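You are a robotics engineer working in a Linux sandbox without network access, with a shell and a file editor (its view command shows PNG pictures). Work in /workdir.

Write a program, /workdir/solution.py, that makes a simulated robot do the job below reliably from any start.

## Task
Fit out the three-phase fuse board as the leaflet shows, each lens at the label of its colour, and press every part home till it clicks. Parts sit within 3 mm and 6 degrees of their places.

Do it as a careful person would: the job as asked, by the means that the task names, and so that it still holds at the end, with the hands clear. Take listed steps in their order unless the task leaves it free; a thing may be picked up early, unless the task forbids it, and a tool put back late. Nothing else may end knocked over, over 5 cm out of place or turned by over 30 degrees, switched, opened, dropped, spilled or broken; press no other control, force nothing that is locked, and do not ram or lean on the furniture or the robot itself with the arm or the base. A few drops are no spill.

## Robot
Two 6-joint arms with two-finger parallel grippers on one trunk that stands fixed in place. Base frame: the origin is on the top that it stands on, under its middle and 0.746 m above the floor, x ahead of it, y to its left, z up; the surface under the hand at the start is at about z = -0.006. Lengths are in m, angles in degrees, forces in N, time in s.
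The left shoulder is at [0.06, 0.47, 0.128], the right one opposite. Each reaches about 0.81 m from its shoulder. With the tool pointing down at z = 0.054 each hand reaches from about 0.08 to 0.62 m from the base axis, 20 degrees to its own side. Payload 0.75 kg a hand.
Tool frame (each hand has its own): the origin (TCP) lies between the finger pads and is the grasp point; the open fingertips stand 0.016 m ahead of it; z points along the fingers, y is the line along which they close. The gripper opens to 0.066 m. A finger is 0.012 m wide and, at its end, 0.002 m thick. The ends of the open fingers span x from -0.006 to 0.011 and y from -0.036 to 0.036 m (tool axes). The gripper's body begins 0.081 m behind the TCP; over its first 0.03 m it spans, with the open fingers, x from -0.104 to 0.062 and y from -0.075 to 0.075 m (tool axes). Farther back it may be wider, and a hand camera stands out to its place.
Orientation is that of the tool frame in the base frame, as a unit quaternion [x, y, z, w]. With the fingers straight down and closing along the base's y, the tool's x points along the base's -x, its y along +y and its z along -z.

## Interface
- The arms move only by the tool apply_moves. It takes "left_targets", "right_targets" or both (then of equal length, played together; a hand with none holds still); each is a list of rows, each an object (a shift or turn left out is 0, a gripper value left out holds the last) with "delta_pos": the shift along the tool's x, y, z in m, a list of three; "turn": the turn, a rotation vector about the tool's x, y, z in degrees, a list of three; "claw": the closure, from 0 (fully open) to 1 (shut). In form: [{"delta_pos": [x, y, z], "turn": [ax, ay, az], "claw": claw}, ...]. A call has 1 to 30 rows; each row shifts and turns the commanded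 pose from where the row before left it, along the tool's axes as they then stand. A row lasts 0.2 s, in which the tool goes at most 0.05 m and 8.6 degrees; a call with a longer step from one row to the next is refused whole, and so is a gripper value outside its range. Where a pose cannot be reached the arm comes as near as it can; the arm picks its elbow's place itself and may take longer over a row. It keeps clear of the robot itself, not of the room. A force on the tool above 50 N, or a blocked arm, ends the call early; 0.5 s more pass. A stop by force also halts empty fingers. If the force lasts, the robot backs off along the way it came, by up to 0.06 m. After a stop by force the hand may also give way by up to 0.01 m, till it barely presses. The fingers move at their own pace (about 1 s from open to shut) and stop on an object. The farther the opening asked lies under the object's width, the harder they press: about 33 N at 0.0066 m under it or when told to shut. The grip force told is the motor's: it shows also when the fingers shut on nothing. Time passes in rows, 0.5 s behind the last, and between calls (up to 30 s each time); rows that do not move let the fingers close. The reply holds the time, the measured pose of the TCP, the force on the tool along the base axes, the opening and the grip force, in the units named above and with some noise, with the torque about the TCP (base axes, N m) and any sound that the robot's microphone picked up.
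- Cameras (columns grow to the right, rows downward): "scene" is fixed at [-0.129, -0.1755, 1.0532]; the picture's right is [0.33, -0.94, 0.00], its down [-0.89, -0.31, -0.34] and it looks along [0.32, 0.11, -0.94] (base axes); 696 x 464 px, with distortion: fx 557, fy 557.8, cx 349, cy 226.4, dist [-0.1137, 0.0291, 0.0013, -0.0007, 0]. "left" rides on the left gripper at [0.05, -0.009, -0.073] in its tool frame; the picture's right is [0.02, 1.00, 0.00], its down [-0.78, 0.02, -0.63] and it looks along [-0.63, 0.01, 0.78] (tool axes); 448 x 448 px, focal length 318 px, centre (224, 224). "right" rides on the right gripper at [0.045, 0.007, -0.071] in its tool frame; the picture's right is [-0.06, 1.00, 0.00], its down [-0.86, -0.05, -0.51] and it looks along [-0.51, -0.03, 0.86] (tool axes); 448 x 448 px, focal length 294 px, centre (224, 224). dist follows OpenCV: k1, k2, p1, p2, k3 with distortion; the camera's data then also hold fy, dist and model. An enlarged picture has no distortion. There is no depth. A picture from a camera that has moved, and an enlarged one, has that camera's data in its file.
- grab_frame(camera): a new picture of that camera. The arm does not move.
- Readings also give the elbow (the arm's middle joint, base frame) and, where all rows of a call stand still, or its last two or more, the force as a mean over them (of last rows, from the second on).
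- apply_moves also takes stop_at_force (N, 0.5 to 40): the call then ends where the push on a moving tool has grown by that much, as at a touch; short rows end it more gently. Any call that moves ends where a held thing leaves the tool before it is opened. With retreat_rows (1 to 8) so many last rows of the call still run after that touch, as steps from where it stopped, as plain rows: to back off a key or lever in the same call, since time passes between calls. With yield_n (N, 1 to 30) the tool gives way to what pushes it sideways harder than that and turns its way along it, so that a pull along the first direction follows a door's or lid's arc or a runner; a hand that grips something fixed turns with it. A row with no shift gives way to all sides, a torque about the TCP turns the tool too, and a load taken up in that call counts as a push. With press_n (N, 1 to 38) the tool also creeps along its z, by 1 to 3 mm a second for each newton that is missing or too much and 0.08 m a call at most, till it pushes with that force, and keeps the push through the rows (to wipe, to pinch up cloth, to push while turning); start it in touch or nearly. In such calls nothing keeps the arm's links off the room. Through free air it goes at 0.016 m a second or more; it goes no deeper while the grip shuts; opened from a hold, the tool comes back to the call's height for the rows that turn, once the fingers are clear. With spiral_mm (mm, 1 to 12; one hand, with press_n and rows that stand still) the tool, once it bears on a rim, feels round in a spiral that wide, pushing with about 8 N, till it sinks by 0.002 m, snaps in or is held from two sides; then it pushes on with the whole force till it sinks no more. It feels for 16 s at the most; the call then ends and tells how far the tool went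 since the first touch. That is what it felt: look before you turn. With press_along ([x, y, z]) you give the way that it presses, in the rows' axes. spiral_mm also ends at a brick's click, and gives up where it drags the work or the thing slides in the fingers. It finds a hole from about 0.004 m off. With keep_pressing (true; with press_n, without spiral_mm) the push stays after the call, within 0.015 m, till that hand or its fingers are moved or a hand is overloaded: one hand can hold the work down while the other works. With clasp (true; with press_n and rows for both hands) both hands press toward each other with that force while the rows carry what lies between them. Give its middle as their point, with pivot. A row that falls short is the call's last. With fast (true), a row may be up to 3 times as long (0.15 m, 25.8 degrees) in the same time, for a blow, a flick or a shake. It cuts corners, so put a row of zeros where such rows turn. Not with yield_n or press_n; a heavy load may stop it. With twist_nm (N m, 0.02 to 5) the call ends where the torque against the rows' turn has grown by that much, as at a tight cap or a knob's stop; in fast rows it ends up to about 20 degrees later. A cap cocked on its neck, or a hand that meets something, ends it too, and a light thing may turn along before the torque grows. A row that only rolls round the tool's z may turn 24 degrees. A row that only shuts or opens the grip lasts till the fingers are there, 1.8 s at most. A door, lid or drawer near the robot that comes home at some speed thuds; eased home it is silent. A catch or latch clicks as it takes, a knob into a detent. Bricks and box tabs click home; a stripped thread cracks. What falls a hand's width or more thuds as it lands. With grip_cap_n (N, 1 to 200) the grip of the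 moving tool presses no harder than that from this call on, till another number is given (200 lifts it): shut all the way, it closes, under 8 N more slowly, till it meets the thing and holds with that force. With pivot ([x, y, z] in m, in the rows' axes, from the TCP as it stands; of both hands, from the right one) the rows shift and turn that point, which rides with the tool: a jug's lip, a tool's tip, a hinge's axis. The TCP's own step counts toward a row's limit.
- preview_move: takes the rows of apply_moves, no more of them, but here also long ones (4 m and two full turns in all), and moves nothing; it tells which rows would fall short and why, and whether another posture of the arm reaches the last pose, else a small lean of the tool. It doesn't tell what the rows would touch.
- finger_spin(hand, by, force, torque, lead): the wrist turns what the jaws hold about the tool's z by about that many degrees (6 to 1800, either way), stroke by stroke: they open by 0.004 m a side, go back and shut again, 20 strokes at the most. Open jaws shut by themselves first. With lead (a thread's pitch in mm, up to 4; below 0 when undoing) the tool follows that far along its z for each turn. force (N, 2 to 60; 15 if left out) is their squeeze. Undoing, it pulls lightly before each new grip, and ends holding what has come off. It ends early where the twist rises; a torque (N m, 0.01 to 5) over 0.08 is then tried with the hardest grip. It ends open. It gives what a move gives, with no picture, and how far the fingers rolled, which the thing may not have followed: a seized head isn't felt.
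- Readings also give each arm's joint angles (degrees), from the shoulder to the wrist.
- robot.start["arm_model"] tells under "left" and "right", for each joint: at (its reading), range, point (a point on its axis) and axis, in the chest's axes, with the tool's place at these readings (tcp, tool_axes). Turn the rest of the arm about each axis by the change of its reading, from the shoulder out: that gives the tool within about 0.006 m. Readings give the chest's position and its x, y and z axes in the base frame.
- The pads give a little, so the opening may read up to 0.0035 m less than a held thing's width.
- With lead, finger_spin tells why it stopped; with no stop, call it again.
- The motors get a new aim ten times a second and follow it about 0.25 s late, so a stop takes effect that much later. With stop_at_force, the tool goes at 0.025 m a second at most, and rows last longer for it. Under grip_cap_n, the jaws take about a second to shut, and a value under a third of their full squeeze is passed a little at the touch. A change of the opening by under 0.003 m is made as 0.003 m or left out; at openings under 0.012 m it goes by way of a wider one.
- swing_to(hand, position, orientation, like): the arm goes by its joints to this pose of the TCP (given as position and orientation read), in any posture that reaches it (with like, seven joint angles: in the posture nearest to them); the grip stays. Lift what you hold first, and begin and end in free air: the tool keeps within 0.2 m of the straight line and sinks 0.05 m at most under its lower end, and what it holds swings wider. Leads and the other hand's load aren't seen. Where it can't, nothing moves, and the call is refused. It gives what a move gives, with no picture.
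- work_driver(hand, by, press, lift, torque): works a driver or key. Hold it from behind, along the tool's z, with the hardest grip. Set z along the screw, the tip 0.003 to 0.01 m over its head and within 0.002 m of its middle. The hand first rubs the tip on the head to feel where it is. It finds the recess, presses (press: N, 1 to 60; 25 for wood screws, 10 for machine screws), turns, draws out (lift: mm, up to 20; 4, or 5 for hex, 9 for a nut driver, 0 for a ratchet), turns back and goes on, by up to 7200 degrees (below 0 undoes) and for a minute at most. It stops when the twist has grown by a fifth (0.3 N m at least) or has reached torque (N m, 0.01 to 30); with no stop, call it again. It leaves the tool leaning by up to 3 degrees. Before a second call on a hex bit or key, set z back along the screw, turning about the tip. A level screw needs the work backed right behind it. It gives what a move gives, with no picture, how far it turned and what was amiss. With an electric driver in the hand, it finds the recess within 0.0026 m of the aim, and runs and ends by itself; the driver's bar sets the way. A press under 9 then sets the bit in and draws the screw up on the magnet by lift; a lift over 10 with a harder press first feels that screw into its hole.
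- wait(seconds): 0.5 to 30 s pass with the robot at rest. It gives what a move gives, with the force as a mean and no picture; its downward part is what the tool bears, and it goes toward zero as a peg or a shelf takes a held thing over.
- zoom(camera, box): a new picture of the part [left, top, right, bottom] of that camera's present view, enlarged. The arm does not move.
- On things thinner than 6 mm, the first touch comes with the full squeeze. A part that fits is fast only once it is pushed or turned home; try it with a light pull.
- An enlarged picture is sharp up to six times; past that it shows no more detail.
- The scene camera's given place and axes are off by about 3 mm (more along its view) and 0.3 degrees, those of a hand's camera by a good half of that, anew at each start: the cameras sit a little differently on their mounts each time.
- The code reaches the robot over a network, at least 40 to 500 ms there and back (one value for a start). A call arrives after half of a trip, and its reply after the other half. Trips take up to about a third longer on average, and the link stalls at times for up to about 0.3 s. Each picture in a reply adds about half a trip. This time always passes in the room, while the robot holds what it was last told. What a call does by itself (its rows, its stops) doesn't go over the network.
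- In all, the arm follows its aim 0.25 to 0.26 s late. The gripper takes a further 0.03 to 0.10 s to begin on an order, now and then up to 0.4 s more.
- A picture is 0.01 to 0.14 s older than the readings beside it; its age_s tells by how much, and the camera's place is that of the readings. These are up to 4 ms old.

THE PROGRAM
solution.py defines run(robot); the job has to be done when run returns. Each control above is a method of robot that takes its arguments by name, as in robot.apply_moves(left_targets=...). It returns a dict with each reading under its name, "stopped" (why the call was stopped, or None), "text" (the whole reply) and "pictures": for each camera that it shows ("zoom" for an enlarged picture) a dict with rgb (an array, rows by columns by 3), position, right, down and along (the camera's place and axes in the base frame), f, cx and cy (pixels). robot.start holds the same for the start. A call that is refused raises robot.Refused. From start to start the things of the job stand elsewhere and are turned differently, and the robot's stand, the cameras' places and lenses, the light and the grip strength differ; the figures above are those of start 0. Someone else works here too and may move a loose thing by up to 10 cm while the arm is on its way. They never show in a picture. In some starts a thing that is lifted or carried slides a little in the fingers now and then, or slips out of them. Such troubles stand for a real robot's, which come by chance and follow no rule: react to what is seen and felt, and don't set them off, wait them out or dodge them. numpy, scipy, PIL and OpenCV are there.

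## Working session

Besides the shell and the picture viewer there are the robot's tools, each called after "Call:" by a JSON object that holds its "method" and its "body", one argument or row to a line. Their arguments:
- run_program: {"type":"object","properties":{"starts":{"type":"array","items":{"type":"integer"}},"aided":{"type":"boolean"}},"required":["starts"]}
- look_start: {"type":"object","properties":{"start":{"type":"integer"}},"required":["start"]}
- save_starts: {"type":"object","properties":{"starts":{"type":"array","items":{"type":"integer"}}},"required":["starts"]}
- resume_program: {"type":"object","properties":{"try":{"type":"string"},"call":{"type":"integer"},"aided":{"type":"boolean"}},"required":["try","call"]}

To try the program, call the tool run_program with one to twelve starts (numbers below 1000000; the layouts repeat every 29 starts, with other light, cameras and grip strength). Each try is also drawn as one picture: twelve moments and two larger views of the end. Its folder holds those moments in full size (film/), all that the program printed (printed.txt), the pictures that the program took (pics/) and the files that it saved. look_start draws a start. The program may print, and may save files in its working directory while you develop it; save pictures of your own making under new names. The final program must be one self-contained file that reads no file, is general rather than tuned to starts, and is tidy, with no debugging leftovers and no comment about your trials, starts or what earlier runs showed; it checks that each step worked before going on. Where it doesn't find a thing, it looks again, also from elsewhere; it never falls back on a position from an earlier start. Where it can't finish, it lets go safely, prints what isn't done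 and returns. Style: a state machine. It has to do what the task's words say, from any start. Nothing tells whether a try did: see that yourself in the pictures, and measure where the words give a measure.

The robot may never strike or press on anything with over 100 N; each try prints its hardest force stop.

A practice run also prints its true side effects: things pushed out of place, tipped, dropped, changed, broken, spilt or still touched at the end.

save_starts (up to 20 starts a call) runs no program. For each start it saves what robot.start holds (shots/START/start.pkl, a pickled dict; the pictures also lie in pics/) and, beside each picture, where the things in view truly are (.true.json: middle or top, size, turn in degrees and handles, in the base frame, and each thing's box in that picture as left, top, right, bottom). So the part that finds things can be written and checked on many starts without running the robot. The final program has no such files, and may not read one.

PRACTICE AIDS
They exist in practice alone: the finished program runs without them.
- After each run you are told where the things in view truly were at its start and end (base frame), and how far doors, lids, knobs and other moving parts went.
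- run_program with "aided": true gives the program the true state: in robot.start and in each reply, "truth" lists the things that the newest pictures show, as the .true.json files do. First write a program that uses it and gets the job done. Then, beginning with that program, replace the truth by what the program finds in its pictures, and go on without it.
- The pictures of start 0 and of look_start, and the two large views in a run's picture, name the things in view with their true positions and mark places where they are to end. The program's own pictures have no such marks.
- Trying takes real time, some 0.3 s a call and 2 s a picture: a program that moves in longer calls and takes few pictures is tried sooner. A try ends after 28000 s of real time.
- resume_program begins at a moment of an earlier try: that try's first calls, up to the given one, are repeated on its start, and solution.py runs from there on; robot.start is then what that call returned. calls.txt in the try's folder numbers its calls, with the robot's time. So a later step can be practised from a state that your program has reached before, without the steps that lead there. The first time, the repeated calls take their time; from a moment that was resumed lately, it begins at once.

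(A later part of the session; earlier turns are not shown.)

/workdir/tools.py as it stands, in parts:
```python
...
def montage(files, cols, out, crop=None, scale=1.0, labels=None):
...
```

```bash
cd /workdir && cat src/f_arm.py exp/common.py exp/e5.py dev.py tools.py stats.py
```

```text
# ---------------------------------------------------------------- an arm

WIDEST = 0.066
SAG = np.array([0, 0.148, 0.14, 0.6, 0.45, 0])          # degrees per N m of weight
STICK = np.array([0.33, 0.12, 0.11, 0.13, 0.11, 0.27])  # degrees by which friction holds a joint back
STICK_LOADED = np.array([0, 0.083, 0.08, 0, 0, 0])      # more of that per N m of weight


class Arm:
    """Moves one arm to true poses, allowing for its joints' play, sag and friction.

    errors holds the joints' offsets (degrees), the shift of the arm's foot (m) and the shift (m)
    and turn (rad) of the camera on the hand. The calibration keeps it up to date.
    """

    def __init__(self, robot, side):
        self.robot, self.side = robot, side
        model, chest = robot.start["arm_model"][side], np.array(robot.start["chest position"])
        self.kin = Kinematics(model, chest)
        tool = pose(Rotation.from_matrix(np.transpose(model["tool_axes"])).as_matrix(), model["tcp"] + chest)
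        self.mount = inv(tool) @ View(robot.start["pictures"][side]).T
        self.errors = np.zeros(15)
        self.sounds = []
        self.read(robot.start)
        self.aim, self.aim_known = self.q.copy(), False

    def read(self, reply):
        self.reply = reply
        axes = Rotation.from_quat(reply[self.side + "_orientation"]).as_matrix()
        self.q = self.kin.joints(pose(axes, reply[self.side + "_position"]))[0]
        self.force = np.array(reply[self.side + "_force"])
        self.opening = reply[self.side + "_opening"]

    def true_pose(self, q, errors=None):
        errors = self.errors if errors is None else errors
        return shift(errors[6:9]) @ self.kin.tool(q + errors[:6])

    def camera_pose(self, q, errors=None):
        errors = self.errors if errors is None else errors
        return self.true_pose(q, errors) @ nudged(self.mount, errors[9:])

    @property
    def T(self):
        return self.true_pose(self.q)

    def joints(self, T):
        """The readings at which the tool truly stands at T, and their room in degrees."""
        q, room = self.kin.joints(shift(-self.errors[6:9]) @ T)
        q = q - self.errors[:6]
        return q, np.minimum(room, np.minimum(q - self.kin.limits[:, 0], self.kin.limits[:, 1] - q).min(-1))

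    def lag(self, q, way):
        """How far the joints rest from their aims after going that way (-1 to 1 each)."""
        weight = self.kin.gravity(q)
        return SAG * weight - way * (STICK + STICK_LOADED * np.abs(weight))

    def send(self, aims, opening=None, rest=0, **options):
        """Aims the joints at each of these in turn, a row each; returns whether all rows ran."""
        poses = self.kin.tool([self.aim] + list(aims))
        limit = 3 if options.get("fast") else 1
        rows = []
        for A, B in zip(poses, poses[1:]):
            n = int(max(norm(B[:3, 3] - A[:3, 3]) / 0.049, norm(rotvec(inv(A) @ B)) / 8.5) / limit) + 1
            way = between(A, B, np.linspace(0, 1, n + 1))
            rows += [{"delta_pos": D[:3, 3].tolist(), "turn": rotvec(D).tolist()} for D in inv(way[:-1]) @ way[1:]]
        rows += [{"delta_pos": [0, 0, 0]} for _ in range(rest)]
        if opening is not None:
            rows[0]["claw"] = float(np.clip(1 - opening / WIDEST, 0, 1))
        self.aim = np.array(aims[-1]) if len(aims) else self.aim
        for first in range(0, len(rows), 30):
            self.read(self.robot.apply_moves(**{self.side + "_targets": rows[first:first + 30]}, **options))
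            if self.reply["stopped"] or "out of reach" in self.reply["text"]:
                self.aim, self.aim_known = self.q - self.lag(self.q, 0), False
                return False
        return True

    def follow(self, path, **options):
        """Takes the joints through these readings, a row each."""
        path = np.asarray(path)
        way = np.tanh(np.diff(np.vstack([self.q, path]), axis=0) / 0.05)
        start = [self.q - self.lag(self.q, way[0])]
        return self.send(np.vstack([start, path - self.lag(path, way)]), **options)

    def line(self, T, pace=0.012, **options):
        """Goes straight to T, pace metres a row."""
        step = difference(T, self.T)
        n = int(max(norm(step[:3]) / pace, np.degrees(norm(step[3:])) / 7)) + 1
        return self.follow(self.joints(between(self.T, T, np.arange(1, n + 1) / n))[0], **options)

    def swing(self, q):
        """Aims the joints afresh, so that the aim is known again."""
        aim = q - self.lag(q, np.tanh((q - self.q) / 0.05))
        T = self.kin.tool(aim)
        self.read(self.robot.swing_to(hand=self.side, position=T[:3, 3].tolist(), like=self.kin.as_read(aim),
                                      orientation=Rotation.from_matrix(T[:3, :3]).as_quat().tolist()))
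        self.aim, self.aim_known = aim, not self.reply["stopped"]

    def look(self, box=None):
        """A picture from the hand's camera, or an enlarged part of one."""
        if box is None:
            view = View(self.robot.grab_frame(camera=self.side)["pictures"][self.side])
        else:
            view = View(self.robot.zoom(camera=self.side, box=[int(v) for v in box])["pictures"]["zoom"])
        self.q = self.kin.joints(view.T @ inv(self.mount))[0]
        view.arm, view.q, view.T = self, self.q, self.camera_pose(self.q)
        view.covered = view.silhouette(finger_shape(self.opening), self.T, view.f / 40)
        return view


class Calibration:
    """Estimates the board's place and size together with the arms' errors (a Kalman filter)."""

    ARM_SPREAD = np.r_[0.5, 0.5, 0.6, 2.5, 2.5, 3, [3 * MM] * 3, [1.7 * MM] * 3, [np.radians(0.2)] * 3]

    def __init__(self, arms, board, scale):
        self.arms = list(arms)
        self.state = np.r_[board[:3, 3], rotvec(board)[2], scale, np.zeros(30)]
        self.covariance = np.diag(np.r_[0.015, 0.015, 0.008, 2, 0.03, self.ARM_SPREAD, self.ARM_SPREAD] ** 2)

    @property
    def board(self):
        return pose(rot(self.state[3] * Z), self.state[:3])

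    @property
    def scale(self):
        return self.state[4]

    def errors(self, state, arm):
        first = 5 + 15 * self.arms.index(arm)
        return state[first:first + 15]

    def learn(self, view, fit, scale):
        """Takes in a fit of the board, made at that scale; returns whether it was credible."""
        arm, seen = view.arm, inv(view.T) @ fit.T

        def mismatch(state):
            found = pose(seen[:3, :3], seen[:3, 3] * state[4] / scale)
            return difference(arm.camera_pose(view.q, self.errors(state, arm)) @ found,
                              pose(rot(state[3] * Z), state[:3]))

        lever = np.eye(6)
        lever[:3, 3:] = -skew(fit.T[:3, 3] - view.T[:3, 3])
        noise = inv(fit.information / 2 + certainty(0.1, 30)) + lever @ inv(certainty(1.1 * MM, 0.25)) @ lever.T
        miss = mismatch(self.state)
        slopes = np.array([(mismatch(self.state + 1e-5 * e) - miss) / 1e-5 for e in np.eye(len(self.state))]).T
        weight = inv(slopes @ self.covariance @ slopes.T + noise)
        self.surprise = miss @ weight @ miss
        if self.surprise > 50:
            return False
        gain = self.covariance @ slopes.T @ weight
        self.state = self.state - gain @ miss
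        self.covariance = self.covariance - gain @ slopes @ self.covariance
        for each in self.arms:
            each.errors = self.errors(self.state, each)
        return True
import pickle, time
np.set_printoptions(precision=2,suppress=True,linewidth=200)
KIND={'porcelain fuse base':'base','panel lamp body':'lamp','porcelain fuse carrier':'carrier','lamp lens':'lens'}
NP=[0]
def show(view,items,tag=''):
    im=np.ascontiguousarray(np.clip(view.rgb,0,255).astype(np.uint8)[...,::-1])
    for shape,T in items:
        idx,_=shape.outline(apply(inv(T),view.T[:3,3]))
        W=apply(T,shape.point[idx]); W=W[(W-view.T[:3,3])@view.T[:3,2]>0.01]
        for u,v in view.project(W):
            if abs(u)<5000 and abs(v)<5000: cv2.circle(im,(int(u*8),int(v*8)),5,(255,0,255),-1,cv2.LINE_AA,3)
    cv2.imwrite(f'v{NP[0]:03d}_{tag}.png',im); NP[0]+=1
class Spy:
    def __init__(s,r): s.r=r; s.start=r.start; s.Refused=r.Refused; s.n=0; s.truth=r.start.get('truth')
    def __getattr__(s,name):
        def call(**kw):
            s.n+=1; r=getattr(s.r,name)(**kw); s.truth=r.get('truth')
            x=[l for l in r['text'].split('\n') if not l.startswith(('left_','right_','chest','clock','left joints','right joints','taken')) and 'times; it has' not in l]
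            if x or r['stopped']: print('   [',s.n,name,r['stopped'],x,']')
            return r
        return call
class Lab:
    def __init__(s,robot):
        s.robot=robot=Spy(robot); s.L=Arm(robot,'left'); s.R=Arm(robot,'right')
        b=[t for t in robot.start['truth'] if 'three' in t['name']][0]; s.s=[t for t in robot.start['truth'] if 'kit' in t['name']][0]['size'][0]/0.76
        s.cal=Calibration([s.L,s.R],pose(rot([0,0,b['yaw']+90]),[*b['centre'][:2],b['centre'][2]+0.02]),s.s)
        s.board=board_shape(s.s); s.shapes=part_shapes(s.s); s.tr=robot.start['truth']
        for a in (s.L,s.R): s.park(a)
    def park(s,a): a.swing(a.joints(pose(DOWN,[0.25,a.kin.shoulder[1],0.22]))[0])
    def calibrate(s,a):
        sg=np.sign(a.kin.shoulder[1])
        for k,(yaw,d) in enumerate(((0,0.2),(70,0.11),(-70,0.14))):
            P=apply(s.cal.board,np.array([0,sg*0.02,0])); az=np.degrees(np.arctan2(P[1]-sg*0.47,P[0]-0.06))
            for lean in range(0,50,5):
                R=rot(az*Z)@rot(-lean*Y)@rot(yaw*Z)@DOWN; T=pose(R,P-R@unit(np.array([-0.5,0,0.86]))*d); q,room=a.joints(T)
                if room>8: break
            a.swing(q); a.send([],rest=1); v=a.look()
            f=max((Fit(s.board,T,[v],certainty(0.02,4),(12,6,3)) for T in coarse_poses(s.board,s.cal.board,v,v.covered,45 if k==0 else 20,6 if k==0 else 2)),key=lambda f:f.support)
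            ok=s.cal.learn(v,f,s.s); print('cal',a.side,round(f.support,2),ok,round(s.cal.surprise,1),s.cal.state[:3]/MM,s.cal.state[3].round(2),round(s.cal.scale/s.s,4),a.errors[:6])
    def near(s,kind,p):
        return min((t for t in s.tr if KIND.get(t['name'])==kind),key=lambda t:norm(np.array(t['centre'][:2])-p))
    def fitpart(s,a,kind,T,wide=True,tilt=3):
        v=a.look(); sh=s.shapes[kind]
        f=max((Fit(sh,C,[v],certainty(0.005,[tilt,tilt,5]),(12,6,3),expected=T) for C in coarse_poses(sh,T,v,v.covered,32,6 if kind in('base','carrier') else 0,0.05)),key=lambda f:f.support)
        d=difference(f.T,T); print('fit',kind,round(f.support,2),d[:3]/MM,np.degrees(d[3:])); return v,f
    def settle(s,a,T,n=3):
        for k in range(n):
            d=difference(T,a.T)
            if norm(d[:3])<0.7*MM: break
            a.line(T,rest=1)
        d=difference(T,a.T); print('settle',k,d[:3]/MM,np.degrees(d[3:]))
    def pick(s,a,kind,T,G,width,tilt=3):
        """G: tool in part frame"""
        pre=T@G@shift([0,0,-0.05]); a.swing(a.joints(shift([0,0,0.07])@pre)[0]); a.line(pre,opening=min(WIDEST,width+0.02),rest=1)
        v,f=s.fitpart(a,kind,T,tilt=tilt); T=f.T; show(v,[(s.shapes[kind],T)],'pre')
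        a.line(T@G@shift([0,0,-0.02]),rest=0); a.line(T@G,0.006,rest=1); s.settle(a,T@G)
        v,f=s.fitpart(a,kind,T,tilt=tilt); T=f.T; s.settle(a,T@G)
        a.send([],opening=0,rest=3); print('opening',a.opening/MM,width/MM,a.reply[a.side+'_gripper_force'])
        H=inv(a.T)@T
        a.line(shift([0,0,0.11])@a.T,0.015,rest=1); print('opening',a.opening/MM)
        v,f=s.fitpart(a,kind,a.T@H); show(v,[(s.shapes[kind],f.T)],'held')
        return inv(a.T)@f.T
    def measure(s,a,kind,H,seat,others=()):
        v=a.look(); sh=s.shapes[kind]
        fp=Fit(sh,a.T@H,[v],certainty(0.003,3),(10,5,3))
        cov=v.covered|v.silhouette(sh,fp.T,5)
        for k,S in others: cov|=v.silhouette(s.shapes[k],s.cal.board@S,8)
        fb=max((Fit(s.board,C,[v],certainty(0.003,0.5),(10,5,3),[cov],s.cal.board) for C in coarse_poses(s.board,s.cal.board,v,cov,16,1)),key=lambda f:f.support)
        rel=inv(fb.T@seat)@fp.T; d=difference(fb.T,s.cal.board)
        print('meas sup',round(fp.support,2),round(fb.support,2),round(fb.seen),'board',d[:3]/MM,np.degrees(d[3:]),'REL',rel[:3,3]/MM,rotvec(rel),'F',a.force)
        show(v,[(sh,fp.T),(s.board,fb.T)]+[(s.shapes[k],fb.T@S) for k,S in others],'meas')
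        return inv(a.T)@fp.T,fb.T@seat
def run(robot):
    lab=Lab(robot); s=lab.s; done=[]
    def insert(a,kind,H,seat,depth,off=(0,0),spiral=None):
        S=lab.cal.board@seat
        a.swing(a.joints(S@shift([0,0,0.07])@inv(H))[0]); a.line(S@shift([0,0,depth+0.008])@inv(H),rest=1)
        for k in range(2):
            H,S=lab.measure(a,kind,H,seat,done); lab.settle(a,S@shift([*off,depth+0.003])@inv(H),4)
        H,S=lab.measure(a,kind,H,seat,done)
        def rel(): r=inv(S)@a.T@H; print('   rel',r[:3,3]/MM,rotvec(r),a.force,a.opening)
        if spiral is None:
            for k in range(8):
                J=a.kin.jacobian(a.q); a.send([a.aim+np.degrees(np.linalg.solve(J,[0,0,-0.003 if k<5 else -0.008,0,0,0]))],rest=1); rel()
            H,S=lab.measure(a,kind,H,seat,done)
            a.send([],rest=10,press_n=30); rel()
        else:
            a.send([],rest=10,press_n=30,spiral_mm=spiral); rel()
        H,S=lab.measure(a,kind,H,seat,done)
        a.send([],opening=a.opening+0.014,rest=3); rel()
        a.aim=a.q-a.lag(a.q,np.array([0,1,0,0,0,0])); T=shift([0,0,0.08])@a.T; a.line(T,rest=1); print('up',difference(a.T,T)[:3]/MM)
        done.append((kind,seat)); v=a.look(); show(v,[(lab.shapes[kind],S)],'after')
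        print([t for t in lab.robot.truth if KIND.get(t['name'])==kind and norm(np.array(t['centre'][:2])-S[:2,3])<0.03],S[:3,3]/MM)
    a=lab.L; lab.calibrate(a)
    def start(kind,p,yaw=None):
        t=lab.near(kind,p); R=rot([0,0,t['yaw']+90 if yaw is None else yaw]); return pose(R,t['centre']-R@lab.shapes[kind].middle)
    def grasp(z,R=DOWN): return pose(R,[0,0,z*s*MM])@shift([-0.0027,0,-0.017])
    H=lab.pick(a,'base',start('base',[0.384,0.083]),grasp(10),0.036*s)
    insert(a,'base',H,shift(np.array([FUSE_ROW,72,0])*s*MM),0.009*s)
    H=lab.pick(a,'carrier',start('carrier',[0.276,0.078]),grasp(13.5),0.018*s)
    insert(a,'carrier',H,shift(np.array([FUSE_ROW,72,24])*s*MM),0.013*s,(0.0015,0.002),4)
    lab.park(a); a=lab.R; lab.calibrate(a)
    H=lab.pick(a,'lamp',start('lamp',[0.448,-0.457],0),grasp(3),0.038*s,0.5)
    insert(a,'lamp',H,pose(rot(40*Z),np.array([LAMP_ROW,-72,0])*s*MM),0.024*s)
    H=lab.pick(a,'lens',start('lens',[0.283,-0.316],30),grasp(5),0.033*s,0.5)
    insert(a,'lens',H,pose(rot(40*Z),np.array([LAMP_ROW,-72,9])*s*MM),0.012*s)
    print(' '*3000)
import glob as _g
from tools import montage, ortho, json, pickle, os, glob
for _f in sorted(_g.glob('/workdir/src/*.py')): exec(compile(open(_f).read(),_f,'exec'))
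np.set_printoptions(precision=4,suppress=True,linewidth=200)
def draw(view,items,k=1,im=None):
    if im is None:
        im=np.ascontiguousarray(np.clip(view.rgb,0,255).astype(np.uint8)[...,::-1])
        im=cv2.resize(im,None,fx=k,fy=k,interpolation=cv2.INTER_CUBIC)
    for it in items:
        shape,T=it[:2]; col=it[2] if len(it)>2 else (255,0,255)
        idx,_=shape.outline(apply(inv(T),view.T[:3,3]))
        W=apply(T,shape.point[idx]); W=W[(W-view.T[:3,3])@view.T[:3,2]>0.01]
        for u,v in (view.project(W)+0.5)*k-0.5:
            if abs(u)<5000 and abs(v)<5000: cv2.circle(im,(int(u*8),int(v*8)),6,col,-1,cv2.LINE_AA,3)
    return im
KIND={'porcelain fuse base':'base','panel lamp body':'lamp','porcelain fuse carrier':'carrier','lamp lens':'lens'}
def loadpic(f):
    p=json.load(open(f[:-4]+'.json')); p={k:(np.array(v) if isinstance(v,list) else v) for k,v in p.items()}; p['rgb']=cv2.imread(f)[...,::-1]; return p
from stats import things
def undist(p):
    K=np.array([[p['f'],0,p['cx']-0.5],[0,p['fy'],p['cy']-0.5],[0,0,1]]); K2=K.copy(); K2[1,1]=p['f']
    q=dict(p); q['rgb']=cv2.undistort(p['rgb'],K,np.array(p['dist']),None,K2); return q
def trueboard(st):
    for k in (st,st%29,st%29+29):
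        if not os.path.exists(f'/workdir/shots/{k}'): continue
        T=things(k); b=[t for t in T if 'three' in t['name']][0]; kit=[t for t in T if 'kit' in t['name']]
        s=kit[0]['size'][0]/0.76 if kit else b['size'][0]/0.24
        return pose(rot([0,0,b['yaw']+90]),[*b['centre'][:2],b['centre'][2]+0.020*s]),s
import numpy as np, cv2, json, pickle, glob, os
from PIL import Image
def montage(files, cols, out, crop=None, scale=1.0, labels=None):
    ims=[]
    for i,f in enumerate(files):
        im=cv2.imread(f) if isinstance(f,str) else f.copy()
        if crop: im=im[crop[1]:crop[3],crop[0]:crop[2]]
        if scale!=1: im=cv2.resize(im,None,fx=scale,fy=scale,interpolation=cv2.INTER_CUBIC if scale>1 else cv2.INTER_AREA)
        im=np.ascontiguousarray(im)
        if labels: cv2.putText(im,str(labels[i]),(3,14),cv2.FONT_HERSHEY_SIMPLEX,0.5,(255,0,255),1,cv2.LINE_AA)
        ims.append(im)
    h=max(i.shape[0] for i in ims); w=max(i.shape[1] for i in ims)
    rows=(len(ims)+cols-1)//cols
    M=np.zeros((rows*h,cols*w,3),np.uint8)
    for k,im in enumerate(ims):
        r,c=divmod(k,cols); M[r*h:r*h+im.shape[0],c*w:c*w+im.shape[1]]=im
    cv2.imwrite(out,M)
exec(open('/workdir/exp/lib0.py').read())
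def ortho(p,O,U,V,ur,vr,res,grid=10,label=True):
    """picture p resampled on plane O+u*U+v*V; u right, v up, in mm"""
    us=np.arange(ur[0],ur[1],res); vs=np.arange(vr[1],vr[0],-res)
    X=O+us[None,:,None]*U/1000+vs[:,None,None]*V/1000
    uv=proj(p,X).astype(np.float32)-0.5
    im=cv2.remap(np.ascontiguousarray(p['rgb'][...,::-1]),uv[0],uv[1],cv2.INTER_CUBIC)
    if grid:
        ov=im.copy()
        for u in range(int(np.ceil(ur[0]/grid))*grid,int(ur[1]),grid):
            x=int(round((u-ur[0])/res)); cv2.line(ov,(x,0),(x,im.shape[0]),(255,255,0),1)
            cv2.putText(im,str(u),(x+1,10),0,0.33,(0,255,255),1);cv2.putText(ov,str(u),(x+1,10),0,0.33,(0,255,255),1)
        for v in range(int(np.ceil(vr[0]/grid))*grid,int(vr[1]),grid):
            y=int(round((vr[1]-v)/res)); cv2.line(ov,(0,y),(im.shape[1],y),(255,255,0),1)
            cv2.putText(im,str(v),(0,y-1),0,0.33,(0,255,255),1);cv2.putText(ov,str(v),(0,y-1),0,0.33,(0,255,255),1)
        im=cv2.addWeighted(im,0.75,ov,0.25,0)
    return im
from tools import *
import sys
def things(i):
    out=[]
    for c in ['scene','left','right']:
        for t in json.load(open(f'shots/{i}/pics/000_{c}.true.json'))['things']:
            if not any(o['name']==t['name'] and np.allclose(o['centre'],t['centre'],atol=0.002) for o in out): out.append(t)
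    return out
if __name__=='__main__':
  for i in sorted(int(x) for x in os.listdir('shots')):
    T=things(i)
    b=[t for t in T if t['name']=='three-phase fuse board'][0]
    s=f"{i:3d} brd {b['centre'][0]:.2f},{b['centre'][1]:+.2f} y{b['yaw']:.0f} s{b['size'][0]/0.23:.3f} "
    for n,k in [('porcelain fuse base','B'),('panel lamp body','L'),('porcelain fuse carrier','C'),('lamp lens','N')]:
        s+=' '+k+':'+','.join(str(t['tilt']) for t in T if t['name']==n)
    c=json.load(open(f'shots/{i}/pics/000_scene.json'))
    print(s, np.round(c['position'],2), c['f'])
```

View /workdir/start0/pics/000_scene.png

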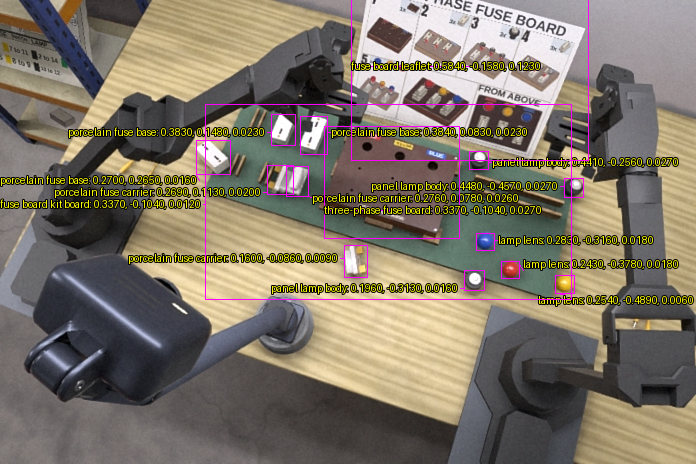

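```bash
cd /workdir && python3 stats.py; cat runs/010_start0/printed.txt | cut -c1-220 | head -120; ls runs runs/010_start0
```

```text
  0 brd 0.34,-0.10 y-89 s0.996  B:15,0,0 L:0,0,0 C:111,111,0 N:0,0,0 [-0.13 -0.18  1.05] 557.0
  1 brd 0.34,+0.03 y-89 s1.043  B:0,29,0 L:0,0 C:111,180,111 N:0,0,0 [-0.26 -0.45  0.72] 516.1
  2 brd 0.32,-0.06 y-94 s0.974  B:16,0,29 L:0,0,0 C:111,111,0 N:0,0,0 [ 0.05 -0.26  1.04] 443.7
  3 brd 0.34,+0.10 y-89 s0.987  B:14,29 L:5,0,0 C:111,111,111 N:0,0,0 [-0.45  0.9   1.49] 589.0
  4 brd 0.35,-0.05 y-88 s1.009  B:0,0,0 L:6,0,5 C:111,111,0 N:0,180,0 [-0.29  1.09  1.3 ] 577.4
  5 brd 0.34,-0.06 y-81 s1.009  B:0,0,0 L:5,0,0 C:91,180,0 N:0,0,0 [-0.31  0.36  0.81] 581.6
  6 brd 0.33,-0.14 y-93 s1.004  B:15,0,29 L:0,0,0 C:111,111,111 N:0,0,0 [-0.26  0.93  1.39] 566.0
  7 brd 0.32,-0.13 y-89 s0.983  B:29,34,29 L:0,0,0 C:111,114,0 N:0,0,0 [-0.3   0.73  1.5 ] 571.7
  8 brd 0.34,-0.04 y-91 s1.004  B:3,29,0 L:0,0,0 C:111,111 N:0,0,0 [-0.59  1.62  1.38] 566.0
  9 brd 0.35,+0.12 y-90 s1.017  B:0,29,0 L:0,0,0 C:111,111,0 N:0,0,0 [-0.31 -0.48  0.87] 594.9
 10 brd 0.33,+0.08 y-88 s1.026  B:0,30,0 L:5,0,4 C:111,111,0 N:0,0 [0.01 0.01 1.07] 552.0
 11 brd 0.35,-0.11 y-84 s0.978  B:35,29,0 L:0,0,0 C:111,111,111 N:0,0,0 [-0.58  0.87  1.21] 583.2
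 12 brd 0.37,-0.14 y-83 s0.983  B:90,0,29 L:0,0,0 C:111,102,0 N:0,0,0 [-0.27  0.41  0.63] 556.6
 13 brd 0.33,-0.01 y-89 s1.022  B:23,15,6 L:0,0,0 C:111,180,111 N:0,0,0 [-0.2  -0.51  0.8 ] 564.4
 14 brd 0.36,-0.07 y-94 s1.043  B:29,90,0 L:0,70,0 C:114,180,111 N:0,0,0 [0.01 0.5  0.93] 437.4
 15 brd 0.34,-0.02 y-97 s1.039  B:90,0,0 L:0,0,0 C:111,111,91 N:0,0,0 [-0.53  1.07  1.07] 583.2
 16 brd 0.32,-0.16 y-95 s0.965  B:29,29,29 L:0,0,70 C:114,111,0 N:0,0,0 [-0.08 -0.72  0.8 ] 444.1
 17 brd 0.34,+0.04 y-84 s1.039  B:17,0,4 L:0,0,0 C:180,0,0 N:0,0 [-0.22 -0.61  1.17] 589.0
 18 brd 0.34,+0.01 y-90 s1.022  B:0,24,29 L:0,0,0 C:111,111,111 N:0,31,0 [-0.44  0.74  0.97] 594.9
 19 brd 0.31,-0.03 y-94 s1.013  B:29,24,3 L:0,0,0 C:111,43,111 N:0,0,0 [-0.32  1.13  1.27] 566.0
 20 brd 0.34,-0.11 y-93 s1.004  B:90,29,29 L:0,0,0 C:111,111,0 N:0,0,0 [-0.42  0.92  1.37] 566.0
 21 brd 0.34,+0.04 y-98 s0.987  B:0,0,0 L:0,69 C:111,110,0 N:0,180,0 [-0.22  1.16  1.34] 577.4
 22 brd 0.32,-0.03 y-92 s1.026  B:29,29,29 L:0,0,0 C:110,103,0 N:27,0,0 [-0.06  0.45  0.91] 519.3
 23 brd 0.35,-0.02 y-85 s1.009  B:23,33,0 L:0,0,0 C:120,180,0 N:0,0,0 [-0.06 -0.08  1.05] 546.7
 24 brd 0.35,-0.02 y-95 s1.009  B:21,18,4 L:0,5,0 C:113,0 N:0,0,0 [-0.03  0.6   0.8 ] 501.9
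 25 brd 0.34,+0.05 y-85 s1.013  B:23,24,0 L:5,0,70 C:111,111,0 N:0,0 [-0.03 -0.13  1.06] 491.6
 26 brd 0.31,+0.09 y-88 s0.987  B:90,0,29 L:0,0,0 C:0,180,92 N:0,0,0 [-0.57  1.23  1.1 ] 577.4
 27 brd 0.33,-0.00 y-90 s0.970  B:13,22,0 L:0,0,5 C:111,111,0 N:0,0,0 [-0.81  1.04  1.04] 554.9
 28 brd 0.32,-0.05 y-95 s0.970  B:22,0,0 L:0,0,5 C:111,111,0 N:0,154,0 [-0.32  1.03  1.36] 600.9
 29 brd 0.34,-0.10 y-89 s0.996  B:14,0,0 L:0,0,0 C:114,43,0 N:0,0,0 [-0.36  0.47  0.65] 583.2
 30 brd 0.34,+0.03 y-89 s1.043  B:0,29,0 L:0,0,0 C:111,180,111 N:0,0,0 [-0.03  0.66  0.78] 461.2
 31 brd 0.32,-0.06 y-94 s0.974  B:16,0,29 L:0,0,0 C:111,111,0 N:0,0,0 [-0.01 -0.04  1.05] 583.2
 32 brd 0.34,+0.10 y-89 s0.987  B:15,15,29 L:5,0,0 C:111,111,111 N:0,0,0 [-0.32  0.47  0.84] 589.0
 33 brd 0.35,-0.05 y-88 s1.009  B:0,0,0 L:6,0,5 C:111,101,0 N:0,0 [ 0.04 -0.19  1.1 ] 450.7
 34 brd 0.34,-0.06 y-81 s1.009  B:0,0,0 L:5,0,0 C:91,111,0 N:0,0,0 [ 0.02 -0.04  1.09] 560.4
 35 brd 0.33,-0.14 y-93 s1.004  B:15,0,29 L:0,0,0 C:43,43,111 N:0,0,0 [-0.06  0.59  1.21] 577.4
 36 brd 0.32,-0.13 y-89 s0.983  B:29,33,29 L:0,0,0 C:111,180,0 N:0,0,0 [-0.33  0.84  0.78] 566.0
 37 brd 0.34,-0.04 y-91 s1.004  B:3,90,0 L:0,0,0 C:111,43,111 N:0,0,0 [-0.7   1.43  1.54] 583.2
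 38 brd 0.35,+0.12 y-90 s1.017  B:0,29,0 L:0,0,0 C:103,111,0 N:24,0,0 [-0.43  1.01  1.5 ] 560.4
 39 brd 0.33,+0.08 y-88 s1.026  B:0,24,0 L:5,0,5 C:114,111,0 N:0,0,0 [-0.54  1.17  1.2 ] 577.4
cal left 0.93 True 3.4 [ 347.23 -100.68   47.99] 0.56 1.0025 [-0.1   0.04  0.05  3.92  0.43  0.57]
cal left 0.93 True 4.9 [343.71 -97.52  48.88] 1.56 0.9911 [-0.12  0.04  0.06  3.31  0.82 -0.3 ]
cal left 0.91 True 2.7 [341.89 -97.13  48.7 ] 1.52 0.985 [-0.11  0.17  0.14  3.07  0.71 -0.24]
fit base 0.99 [ 4.4   7.45 -1.11] [0.57 0.45 0.56]
settle 0 [-0.06 -0.68 -0.01] [-0.14 -0.08  0.23]
fit base 0.98 [-0.24 -0.03 -0.33] [-0.24 -0.05  0.  ]
settle 0 [ 0.04 -0.61 -0.26] [-0.41 -0.17  0.16]
opening 33.5 34.38947368421052 32.7
opening 33.5
fit base 0.87 [0.34 1.66 1.07] [-0.37 -0.18 -0.26]
meas sup 0.97 0.79 887 board [ 1.05  0.34 -1.76] [-0.14  0.61 -0.25] REL [-1.58 -0.65 18.39] [-0.04 -0.75  0.28] F [ 10.1 -20.1   1.1]
settle 3 [-0.04  0.88  2.6 ] [-0.03 -0.1   0.08]
meas sup 0.97 0.8 945 board [ 1.22 -0.29 -3.1 ] [-0.12 -0.07  0.02] REL [-0.08 -0.02 10.42] [ 0.08  0.77 -0.3 ] F [-1.3  2.7 -0.8]
settle 3 [-0.16 -0.24  1.13] [-0.2   0.06  0.04]
meas sup 0.97 0.79 946 board [ 0.81  0.38 -1.94] [-0.09  0.66 -0.27] REL [ 0.08 -0.48  8.87] [ 0.1  -0.83  0.2 ] F [  7.  -11.6  -0.9]
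   rel [ 0.56 -1.33  8.37] [-0.19 -0.9   0.23] [  9.4 -16.6  -0.2] 0.0335
   rel [ 0.5  -1.11  5.01] [ 0.04 -0.9   0.1 ] [  9.8 -17.8   1. ] 0.0335
   rel [ 0.3  -0.53  0.71] [ 0.16 -0.78  0.17] [ 10.3 -18.8   0.1] 0.0335
   rel [ 0.28 -0.67  0.69] [-0.19 -1.01  0.13] [  9.5 -18.2   2. ] 0.0335
   rel [ 0.17 -0.86  0.55] [-0.42 -1.    0.12] [ 5.9 -9.5  1.2] 0.0335
   rel [ 0.07 -1.    0.44] [-0.53 -1.    0.11] [ 5.9 -9.5  8.6] 0.0335
   rel [ 0.29 -0.95  0.2 ] [-1.12 -1.33  0.27] [ 4.  -7.9 13.4] 0.0335
   rel [ 0.56 -1.09  0.06] [-1.69 -1.55  0.22] [ 1.6 -3.2 17.6] 0.0335
meas sup 0.96 0.8 1006 board [ 0.87  0.06 -2.32] [ 0.07  0.58 -0.22] REL [ 0.41 -0.77  0.11] [-1.45 -1.3   0.21] F [ 1.6 -3.2 17.6]
   [ 43 apply_moves None ['heard: snap'] ]
   rel [ 0.8  -1.35 -0.74] [-1.99 -1.62  0.14] [ 0.   1.4 33.3] 0.0338
meas sup 0.94 0.81 1007 board [ 1.08 -0.38 -2.5 ] [ 0.08  0.58 -0.26] REL [ 0.19 -0.7  -0.74] [-0.12 -0.48  0.21] F [ 0.   1.4 33.3]
   rel [ 1.29 -7.38 -6.97] [-1.36 -1.16 -0.  ] [ 2.1 -3.3 22.7] 0.0483
up [ -1.34   2.03 -28.48]
[{'name': 'porcelain fuse base', 'centre': [0.309, -0.036, 0.055], 'size': [0.034, 0.075, 0.032], 'yaw': -89.0, 'tilt': 0, 'foot_top_z': [0.039, 0.071]}] [314.72 -29.34  46.58]
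fit carrier 0.97 [ 4.03  5.47 -0.79] [ 0.16 -0.28  0.74]
settle 0 [-0.38 -0.26  0.34] [ 0.1  -0.09 -0.04]
fit carrier 0.92 [-0.3   0.18 -0.56] [ 0.05  0.26 -0.02]
settle 0 [-0.47  0.02 -0.05] [ 0.08  0.17 -0.11]
opening 16.5 17.19473684210526 33.8
opening 16.5
fit carrier 0.9 [-0.25  1.15  0.37] [ 0.14 -0.17 -0.09]
meas sup 0.84 0.73 659 board [ 1.79 -1.24 -2.96] [-0.11 -0.03  0.1 ] REL [-2.89  1.49 20.83] [ 0.32 -0.08 -0.18] F [  9.9 -21.5   1.8]
settle 3 [-0.32 -0.45  2.04] [-0.06  0.01 -0.07]
meas sup 0.92 0.68 673 board [ 1.89 -1.18 -3.02] [-0.08 -0.01  0.13] REL [ 1.79  2.48 13.43] [-0.02 -0.04 -0.03] F [-8.7 18.2 -4. ]
settle 3 [0.37 0.59 0.01] [ 0.24 -0.23  0.09]
meas sup 0.89 0.7 692 board [ 1.97 -1.25 -2.89] [-0.08 -0.01  0.11] REL [ 1.04  1.3  15.24] [-0.09  0.05 -0.03] F [  6.4 -12.2  -2.1]
   [ 70 apply_moves stopped in row 10 (left hand): it sank and bears again, or is held from two sides; the commanded pose is now the measured one ['the left tool went since the first touch: [-0.0023, 0.0016, -0.0128]', '
   rel [ 0.53 -0.41  0.57] [-3.08 -1.65 -0.72] [-7.3 13.3 -4.2] 0.0167
meas sup 0.69 0.74 783 board [ 1.83 -0.95 -3.17] [-0.04 -0.15  0.02] REL [-0.75  0.69  2.08] [ 0.67  1.78 -0.29] F [-7.3 13.3 -4.2]
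   rel [-1.67  1.58  2.53] [ 0.97  1.99 -0.32] [-7.  13.2 -2.3] 0.0308
up [-0.14  0.85  4.02]
[{'name': 'porcelain fuse carrier', 'centre': [0.309, -0.036, 0.077], 'size': [0.029, 0.057, 0.037], 'yaw': -89.0, 'tilt': 0, 'foot_top_z': [0.058, 0.096]}] [315.07 -30.04  68.34]
cal right 0.91 True 4.3 [ 342.96 -100.3    47.68] 1.73 0.9905 [ 0.33  0.15 -0.05 -2.09 -2.03 -0.4 ]
cal right 0.7 True 2.1 [ 341.77 -101.46   47.76] 1.3 0.9897 [ 0.53  0.15 -0.1  -1.95 -1.65  0.25]
cal right 0.89 True 5.0 [ 342.98 -101.17   48.01] 1.37 0.9901 [ 0.63  0.16 -0.08 -2.33 -1.85  0.3 ]
fit lamp 0.89 [ 7.82 -0.89 -3.45] [0.03 0.03 0.14]
settle 1 [ 0.15 -0.51 -0.4 ] [0.19 0.02 0.14]
fit lamp 0.86 [-0.78  0.33 -0.13] [0.02 0.07 0.2 ]
settle 0 [-0.36 -0.   -0.5 ] [0.23 0.05 0.35]
opening 34.8 36.3 32.5
opening 34.8
fit lamp 0.88 [ 0.15 -0.79  0.25] [-0.13 -0.14  0.01]
meas sup 0.78 0.71 727 board [-0.01 -1.62 -2.58] [-0.31  0.17 -0.25] REL [ 1.03  1.11 32.79] [-0.17 -0.2   0.26] F [0.1 1.5 3.3]
settle 3 [ 0.21  0.18 -0.09] [ 0.16 -0.08 -0.04]
meas sup 0.79 0.72 747 board [ 0.02 -1.69 -2.85] [-0.33  0.13 -0.38] REL [-0.42  0.08 26.19] [0.17 0.38 0.2 ] F [-2.1 -2.2 -4.7]
settle 0 [ 0.24  0.17 -0.25] [ 0.12 -0.4  -0.2 ]
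meas sup 0.81 0.73 752 board [ 0.05 -1.69 -2.77] [-0.33  0.05 -0.34] REL [-0.47  0.08 26.04] [0.16 0.5  0.17] F [-2.1 -2.2 -4.7]
   rel [ 0.52  0.24 25.83] [0.14 0.35 0.23] [-2.3 -1.8 -1.6] 0.0348
   rel [ 2.93 -0.14 25.89] [ 0.12 -0.37  0.24] [0.3 1.1 1.1] 0.0348
   rel [ 4.26  0.04 25.83] [ 0.12 -0.74  0.25] [1.9 3.  2.2] 0.0348
   rel [ 4.86  0.24 24.44] [ 0.08 -0.85  0.26] [0.8 1.5 3.6] 0.0348
   rel [ 4.13  0.31 21.54] [ 0.16 -0.99  0.29] [0.3 1.8 5.4] 0.0348
   rel [ 5.36  0.15 21.6 ] [ 0.18 -1.61  0.16] [ 0.5  0.5 16. ] 0.0348
   rel [ 7.68  0.61 21.41] [ 0.22 -2.84  0.34] [-0.4 -0.1 22. ] 0.0348
   rel [ 9.69  0.5  21.11] [ 0.17 -3.67  0.36] [-0.1 -0.3 30.9] 0.0348
meas sup 0.69 0.69 828 board [ 0.22 -1.58 -2.94] [-0.77 -0.01  0.27] REL [ 8.    0.18 21.07] [-0.07 -0.96 -0.31] F [-0.1 -0.3 30.9]
   rel [ 9.92  0.28 20.56] [-0.03 -1.44 -0.21] [-0.9 -0.7 34.4] 0.0348
meas sup 0.68 0.68 799 board [-0.01 -1.38 -2.64] [-0.77  0.09  0.42] REL [ 9.27  0.02 20.92] [-0.49 -0.88 -0.2 ] F [-0.9 -0.7 34.4]
   rel [ 3.48  0.54 -2.52] [-0.52  1.85 -0.17] [-2.  -0.1  9.8] 0.0486
up [-1.95 -1.61 -5.13]
[{'name': 'panel lamp body', 'centre': [0.395, -0.166, 0.069], 'size': [0.036, 0.036, 0.043], 'yaw': 63.0, 'tilt': 0, 'foot_top_z': [0.048, 0.091]}] [ 394.76 -169.74   46.19]
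fit lens 0.0 [0. 0. 0.] [ 0.  0. -0.]
settle 0 [ 0.04 -0.08  0.19] [ 0.21 -0.11  0.11]
fit lens 0.01 [-1.53  0.17 -0.36] [-0.   -0.   -0.02]
settle 2 [0.13 0.19 0.52] [-0.04 -0.06 -0.02]
opening 0.0 31.523684210526316 26.1
opening 0.0
fit lens 0.0 [0. 0. 0.] [0. 0. 0.]
meas sup 0.88 0.67 696 board [ 0.74 -1.07 -2.48] [ 0.   -0.07 -0.43] REL [ 4.37  1.95 29.05] [ 0.79 -1.47  0.54] F [ 1.4  1.5 15.4]
settle 3 [ -1.86  -3.72 -14.43] [-1.3   1.42 -0.16]
meas sup 0.91 0.7 698 board [ 0.8  -1.14 -2.51] [ 0.01 -0.11 -0.46] REL [ 4.74  2.03 28.23] [ 0.84 -2.56 -0.01] F [ 0.1  2.1 18.9]
settle 3 [ -0.64  -2.98 -13.49] [-1.12  1.06  0.15]
meas sup 0.87 0.69 676 board [ 0.85 -1.23 -2.69] [-0.02 -0.06 -0.43] REL [ 3.57  2.09 27.36] [-0.04 -1.63 -0.12] F [-4.5 -2.5 14.9]
   rel [ 4.91  2.17 27.42] [-0.08 -1.87 -0.02] [-3.4 -1.6 21.3] 0.0
   rel [ 6.4   2.14 27.4 ] [-0.12 -2.34  0.  ] [-1.3  1.  22.9] 0.0
   rel [ 6.4   2.14 27.4 ] [-0.12 -2.34  0.  ] [-1.8 -0.8 26.2] 0.0
   rel [ 6.5   2.17 27.33] [-0.09 -2.59  0.01] [ 0.1  0.9 31.3] 0.0
   rel [ 6.55  2.2  27.34] [-0.02 -2.74  0.01] [-1.   0.9 35. ] 0.0
   rel [ 9.4   2.22 27.44] [-0.08 -3.94 -0.05] [-0.7  1.6 41.9] 0.0
   [ 148 apply_moves stopped in row 2 (right hand): the force on the tool passed its limit at 52 N (the readings are from after the stop); the commanded pose is now the measured one ['stops so far: 1, the hardest at 52 N
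   rel [12.89  1.32 28.32] [-0.21 -4.98 -0.02] [0.2 0.2 0.6] 0.0003
   [ 149 apply_moves None ['stops so far: 1, the hardest at 52 N'] ]
   rel [15.    1.26 28.01] [-0.08 -5.64 -0.11] [ 5.3  3.  11.3] 0.0
meas sup 0.91 0.74 731 board [ 0.8  -0.87 -2.07] [ 0.13 -0.28 -0.43] REL [13.99  2.25 29.27] [-0.91 -4.58 -0.17] F [ 5.3  3.  11.3]
   [ 151 apply_moves None ['stops so far: 1, the hardest at 52 N'] ]
   rel [23.63  2.95 28.75] [-0.78 -7.98 -0.21] [-0.4 -1.4 33.3] 0.0
meas sup 0.95 0.77 746 board [ 0.88 -0.7  -2.4 ] [ 0.03 -0.08 -0.24] REL [22.05  2.84 30.3 ] [-1.54 -7.42 -0.55] F [-0.4 -1.4 33.3]
   [ 153 apply_moves None ['stops so far: 1, the hardest at 52 N'] ]
   rel [23.29 -2.09 30.54] [-1.77 -7.8  -1.07] [-1.1 -2.4 31.4] 0.0135
   [ 154 apply_moves None ['stops so far: 1, the hardest at 52 N'] ]
up [ -7.03  -0.75 -32.6 ]
[] [ 394.87 -169.67   54.25]
                                                                                                                                                                                                                            
runs:
003_start2
004_start12
005_start9
006_start1
006_start23
007_start1
007_start23
008_start3
008_start4
008_start5
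009_start4
009_start5
010_start0

runs/010_start0:
calls.txt
film
film.png
pics
printed.txt
solution.py
v000_pre.png
v001_held.png
v002_meas.png
v003_meas.png
v004_meas.png
v005_meas.png
v006_meas.png
v007_after.png
v008_pre.png
v009_held.png
v010_meas.png
v011_meas.png
v012_meas.png
v013_meas.png
v014_after.png
v015_pre.png
v016_held.png
v017_meas.png
v018_meas.png
v019_meas.png
v020_meas.png
v021_meas.png
v022_after.png
v023_pre.png
v024_held.png
v025_meas.png
v026_meas.png
v027_meas.png
v028_meas.png
v029_meas.png
v030_after.png
```

```bash
cd /workdir && python3 -c "
from tools import *
fs=sorted(glob.glob('runs/010_start0/v0*.png'))
montage([fs[i] for i in (0,1,2,7,8,10,14,15,17,22,23,25)],4,'tmp/m.png',scale=0.8,labels=[os.path.basename(fs[i]) for i in (0,1,2,7,8,10,14,15,17,22,23,25)])
"
```

```text
(no output)
```

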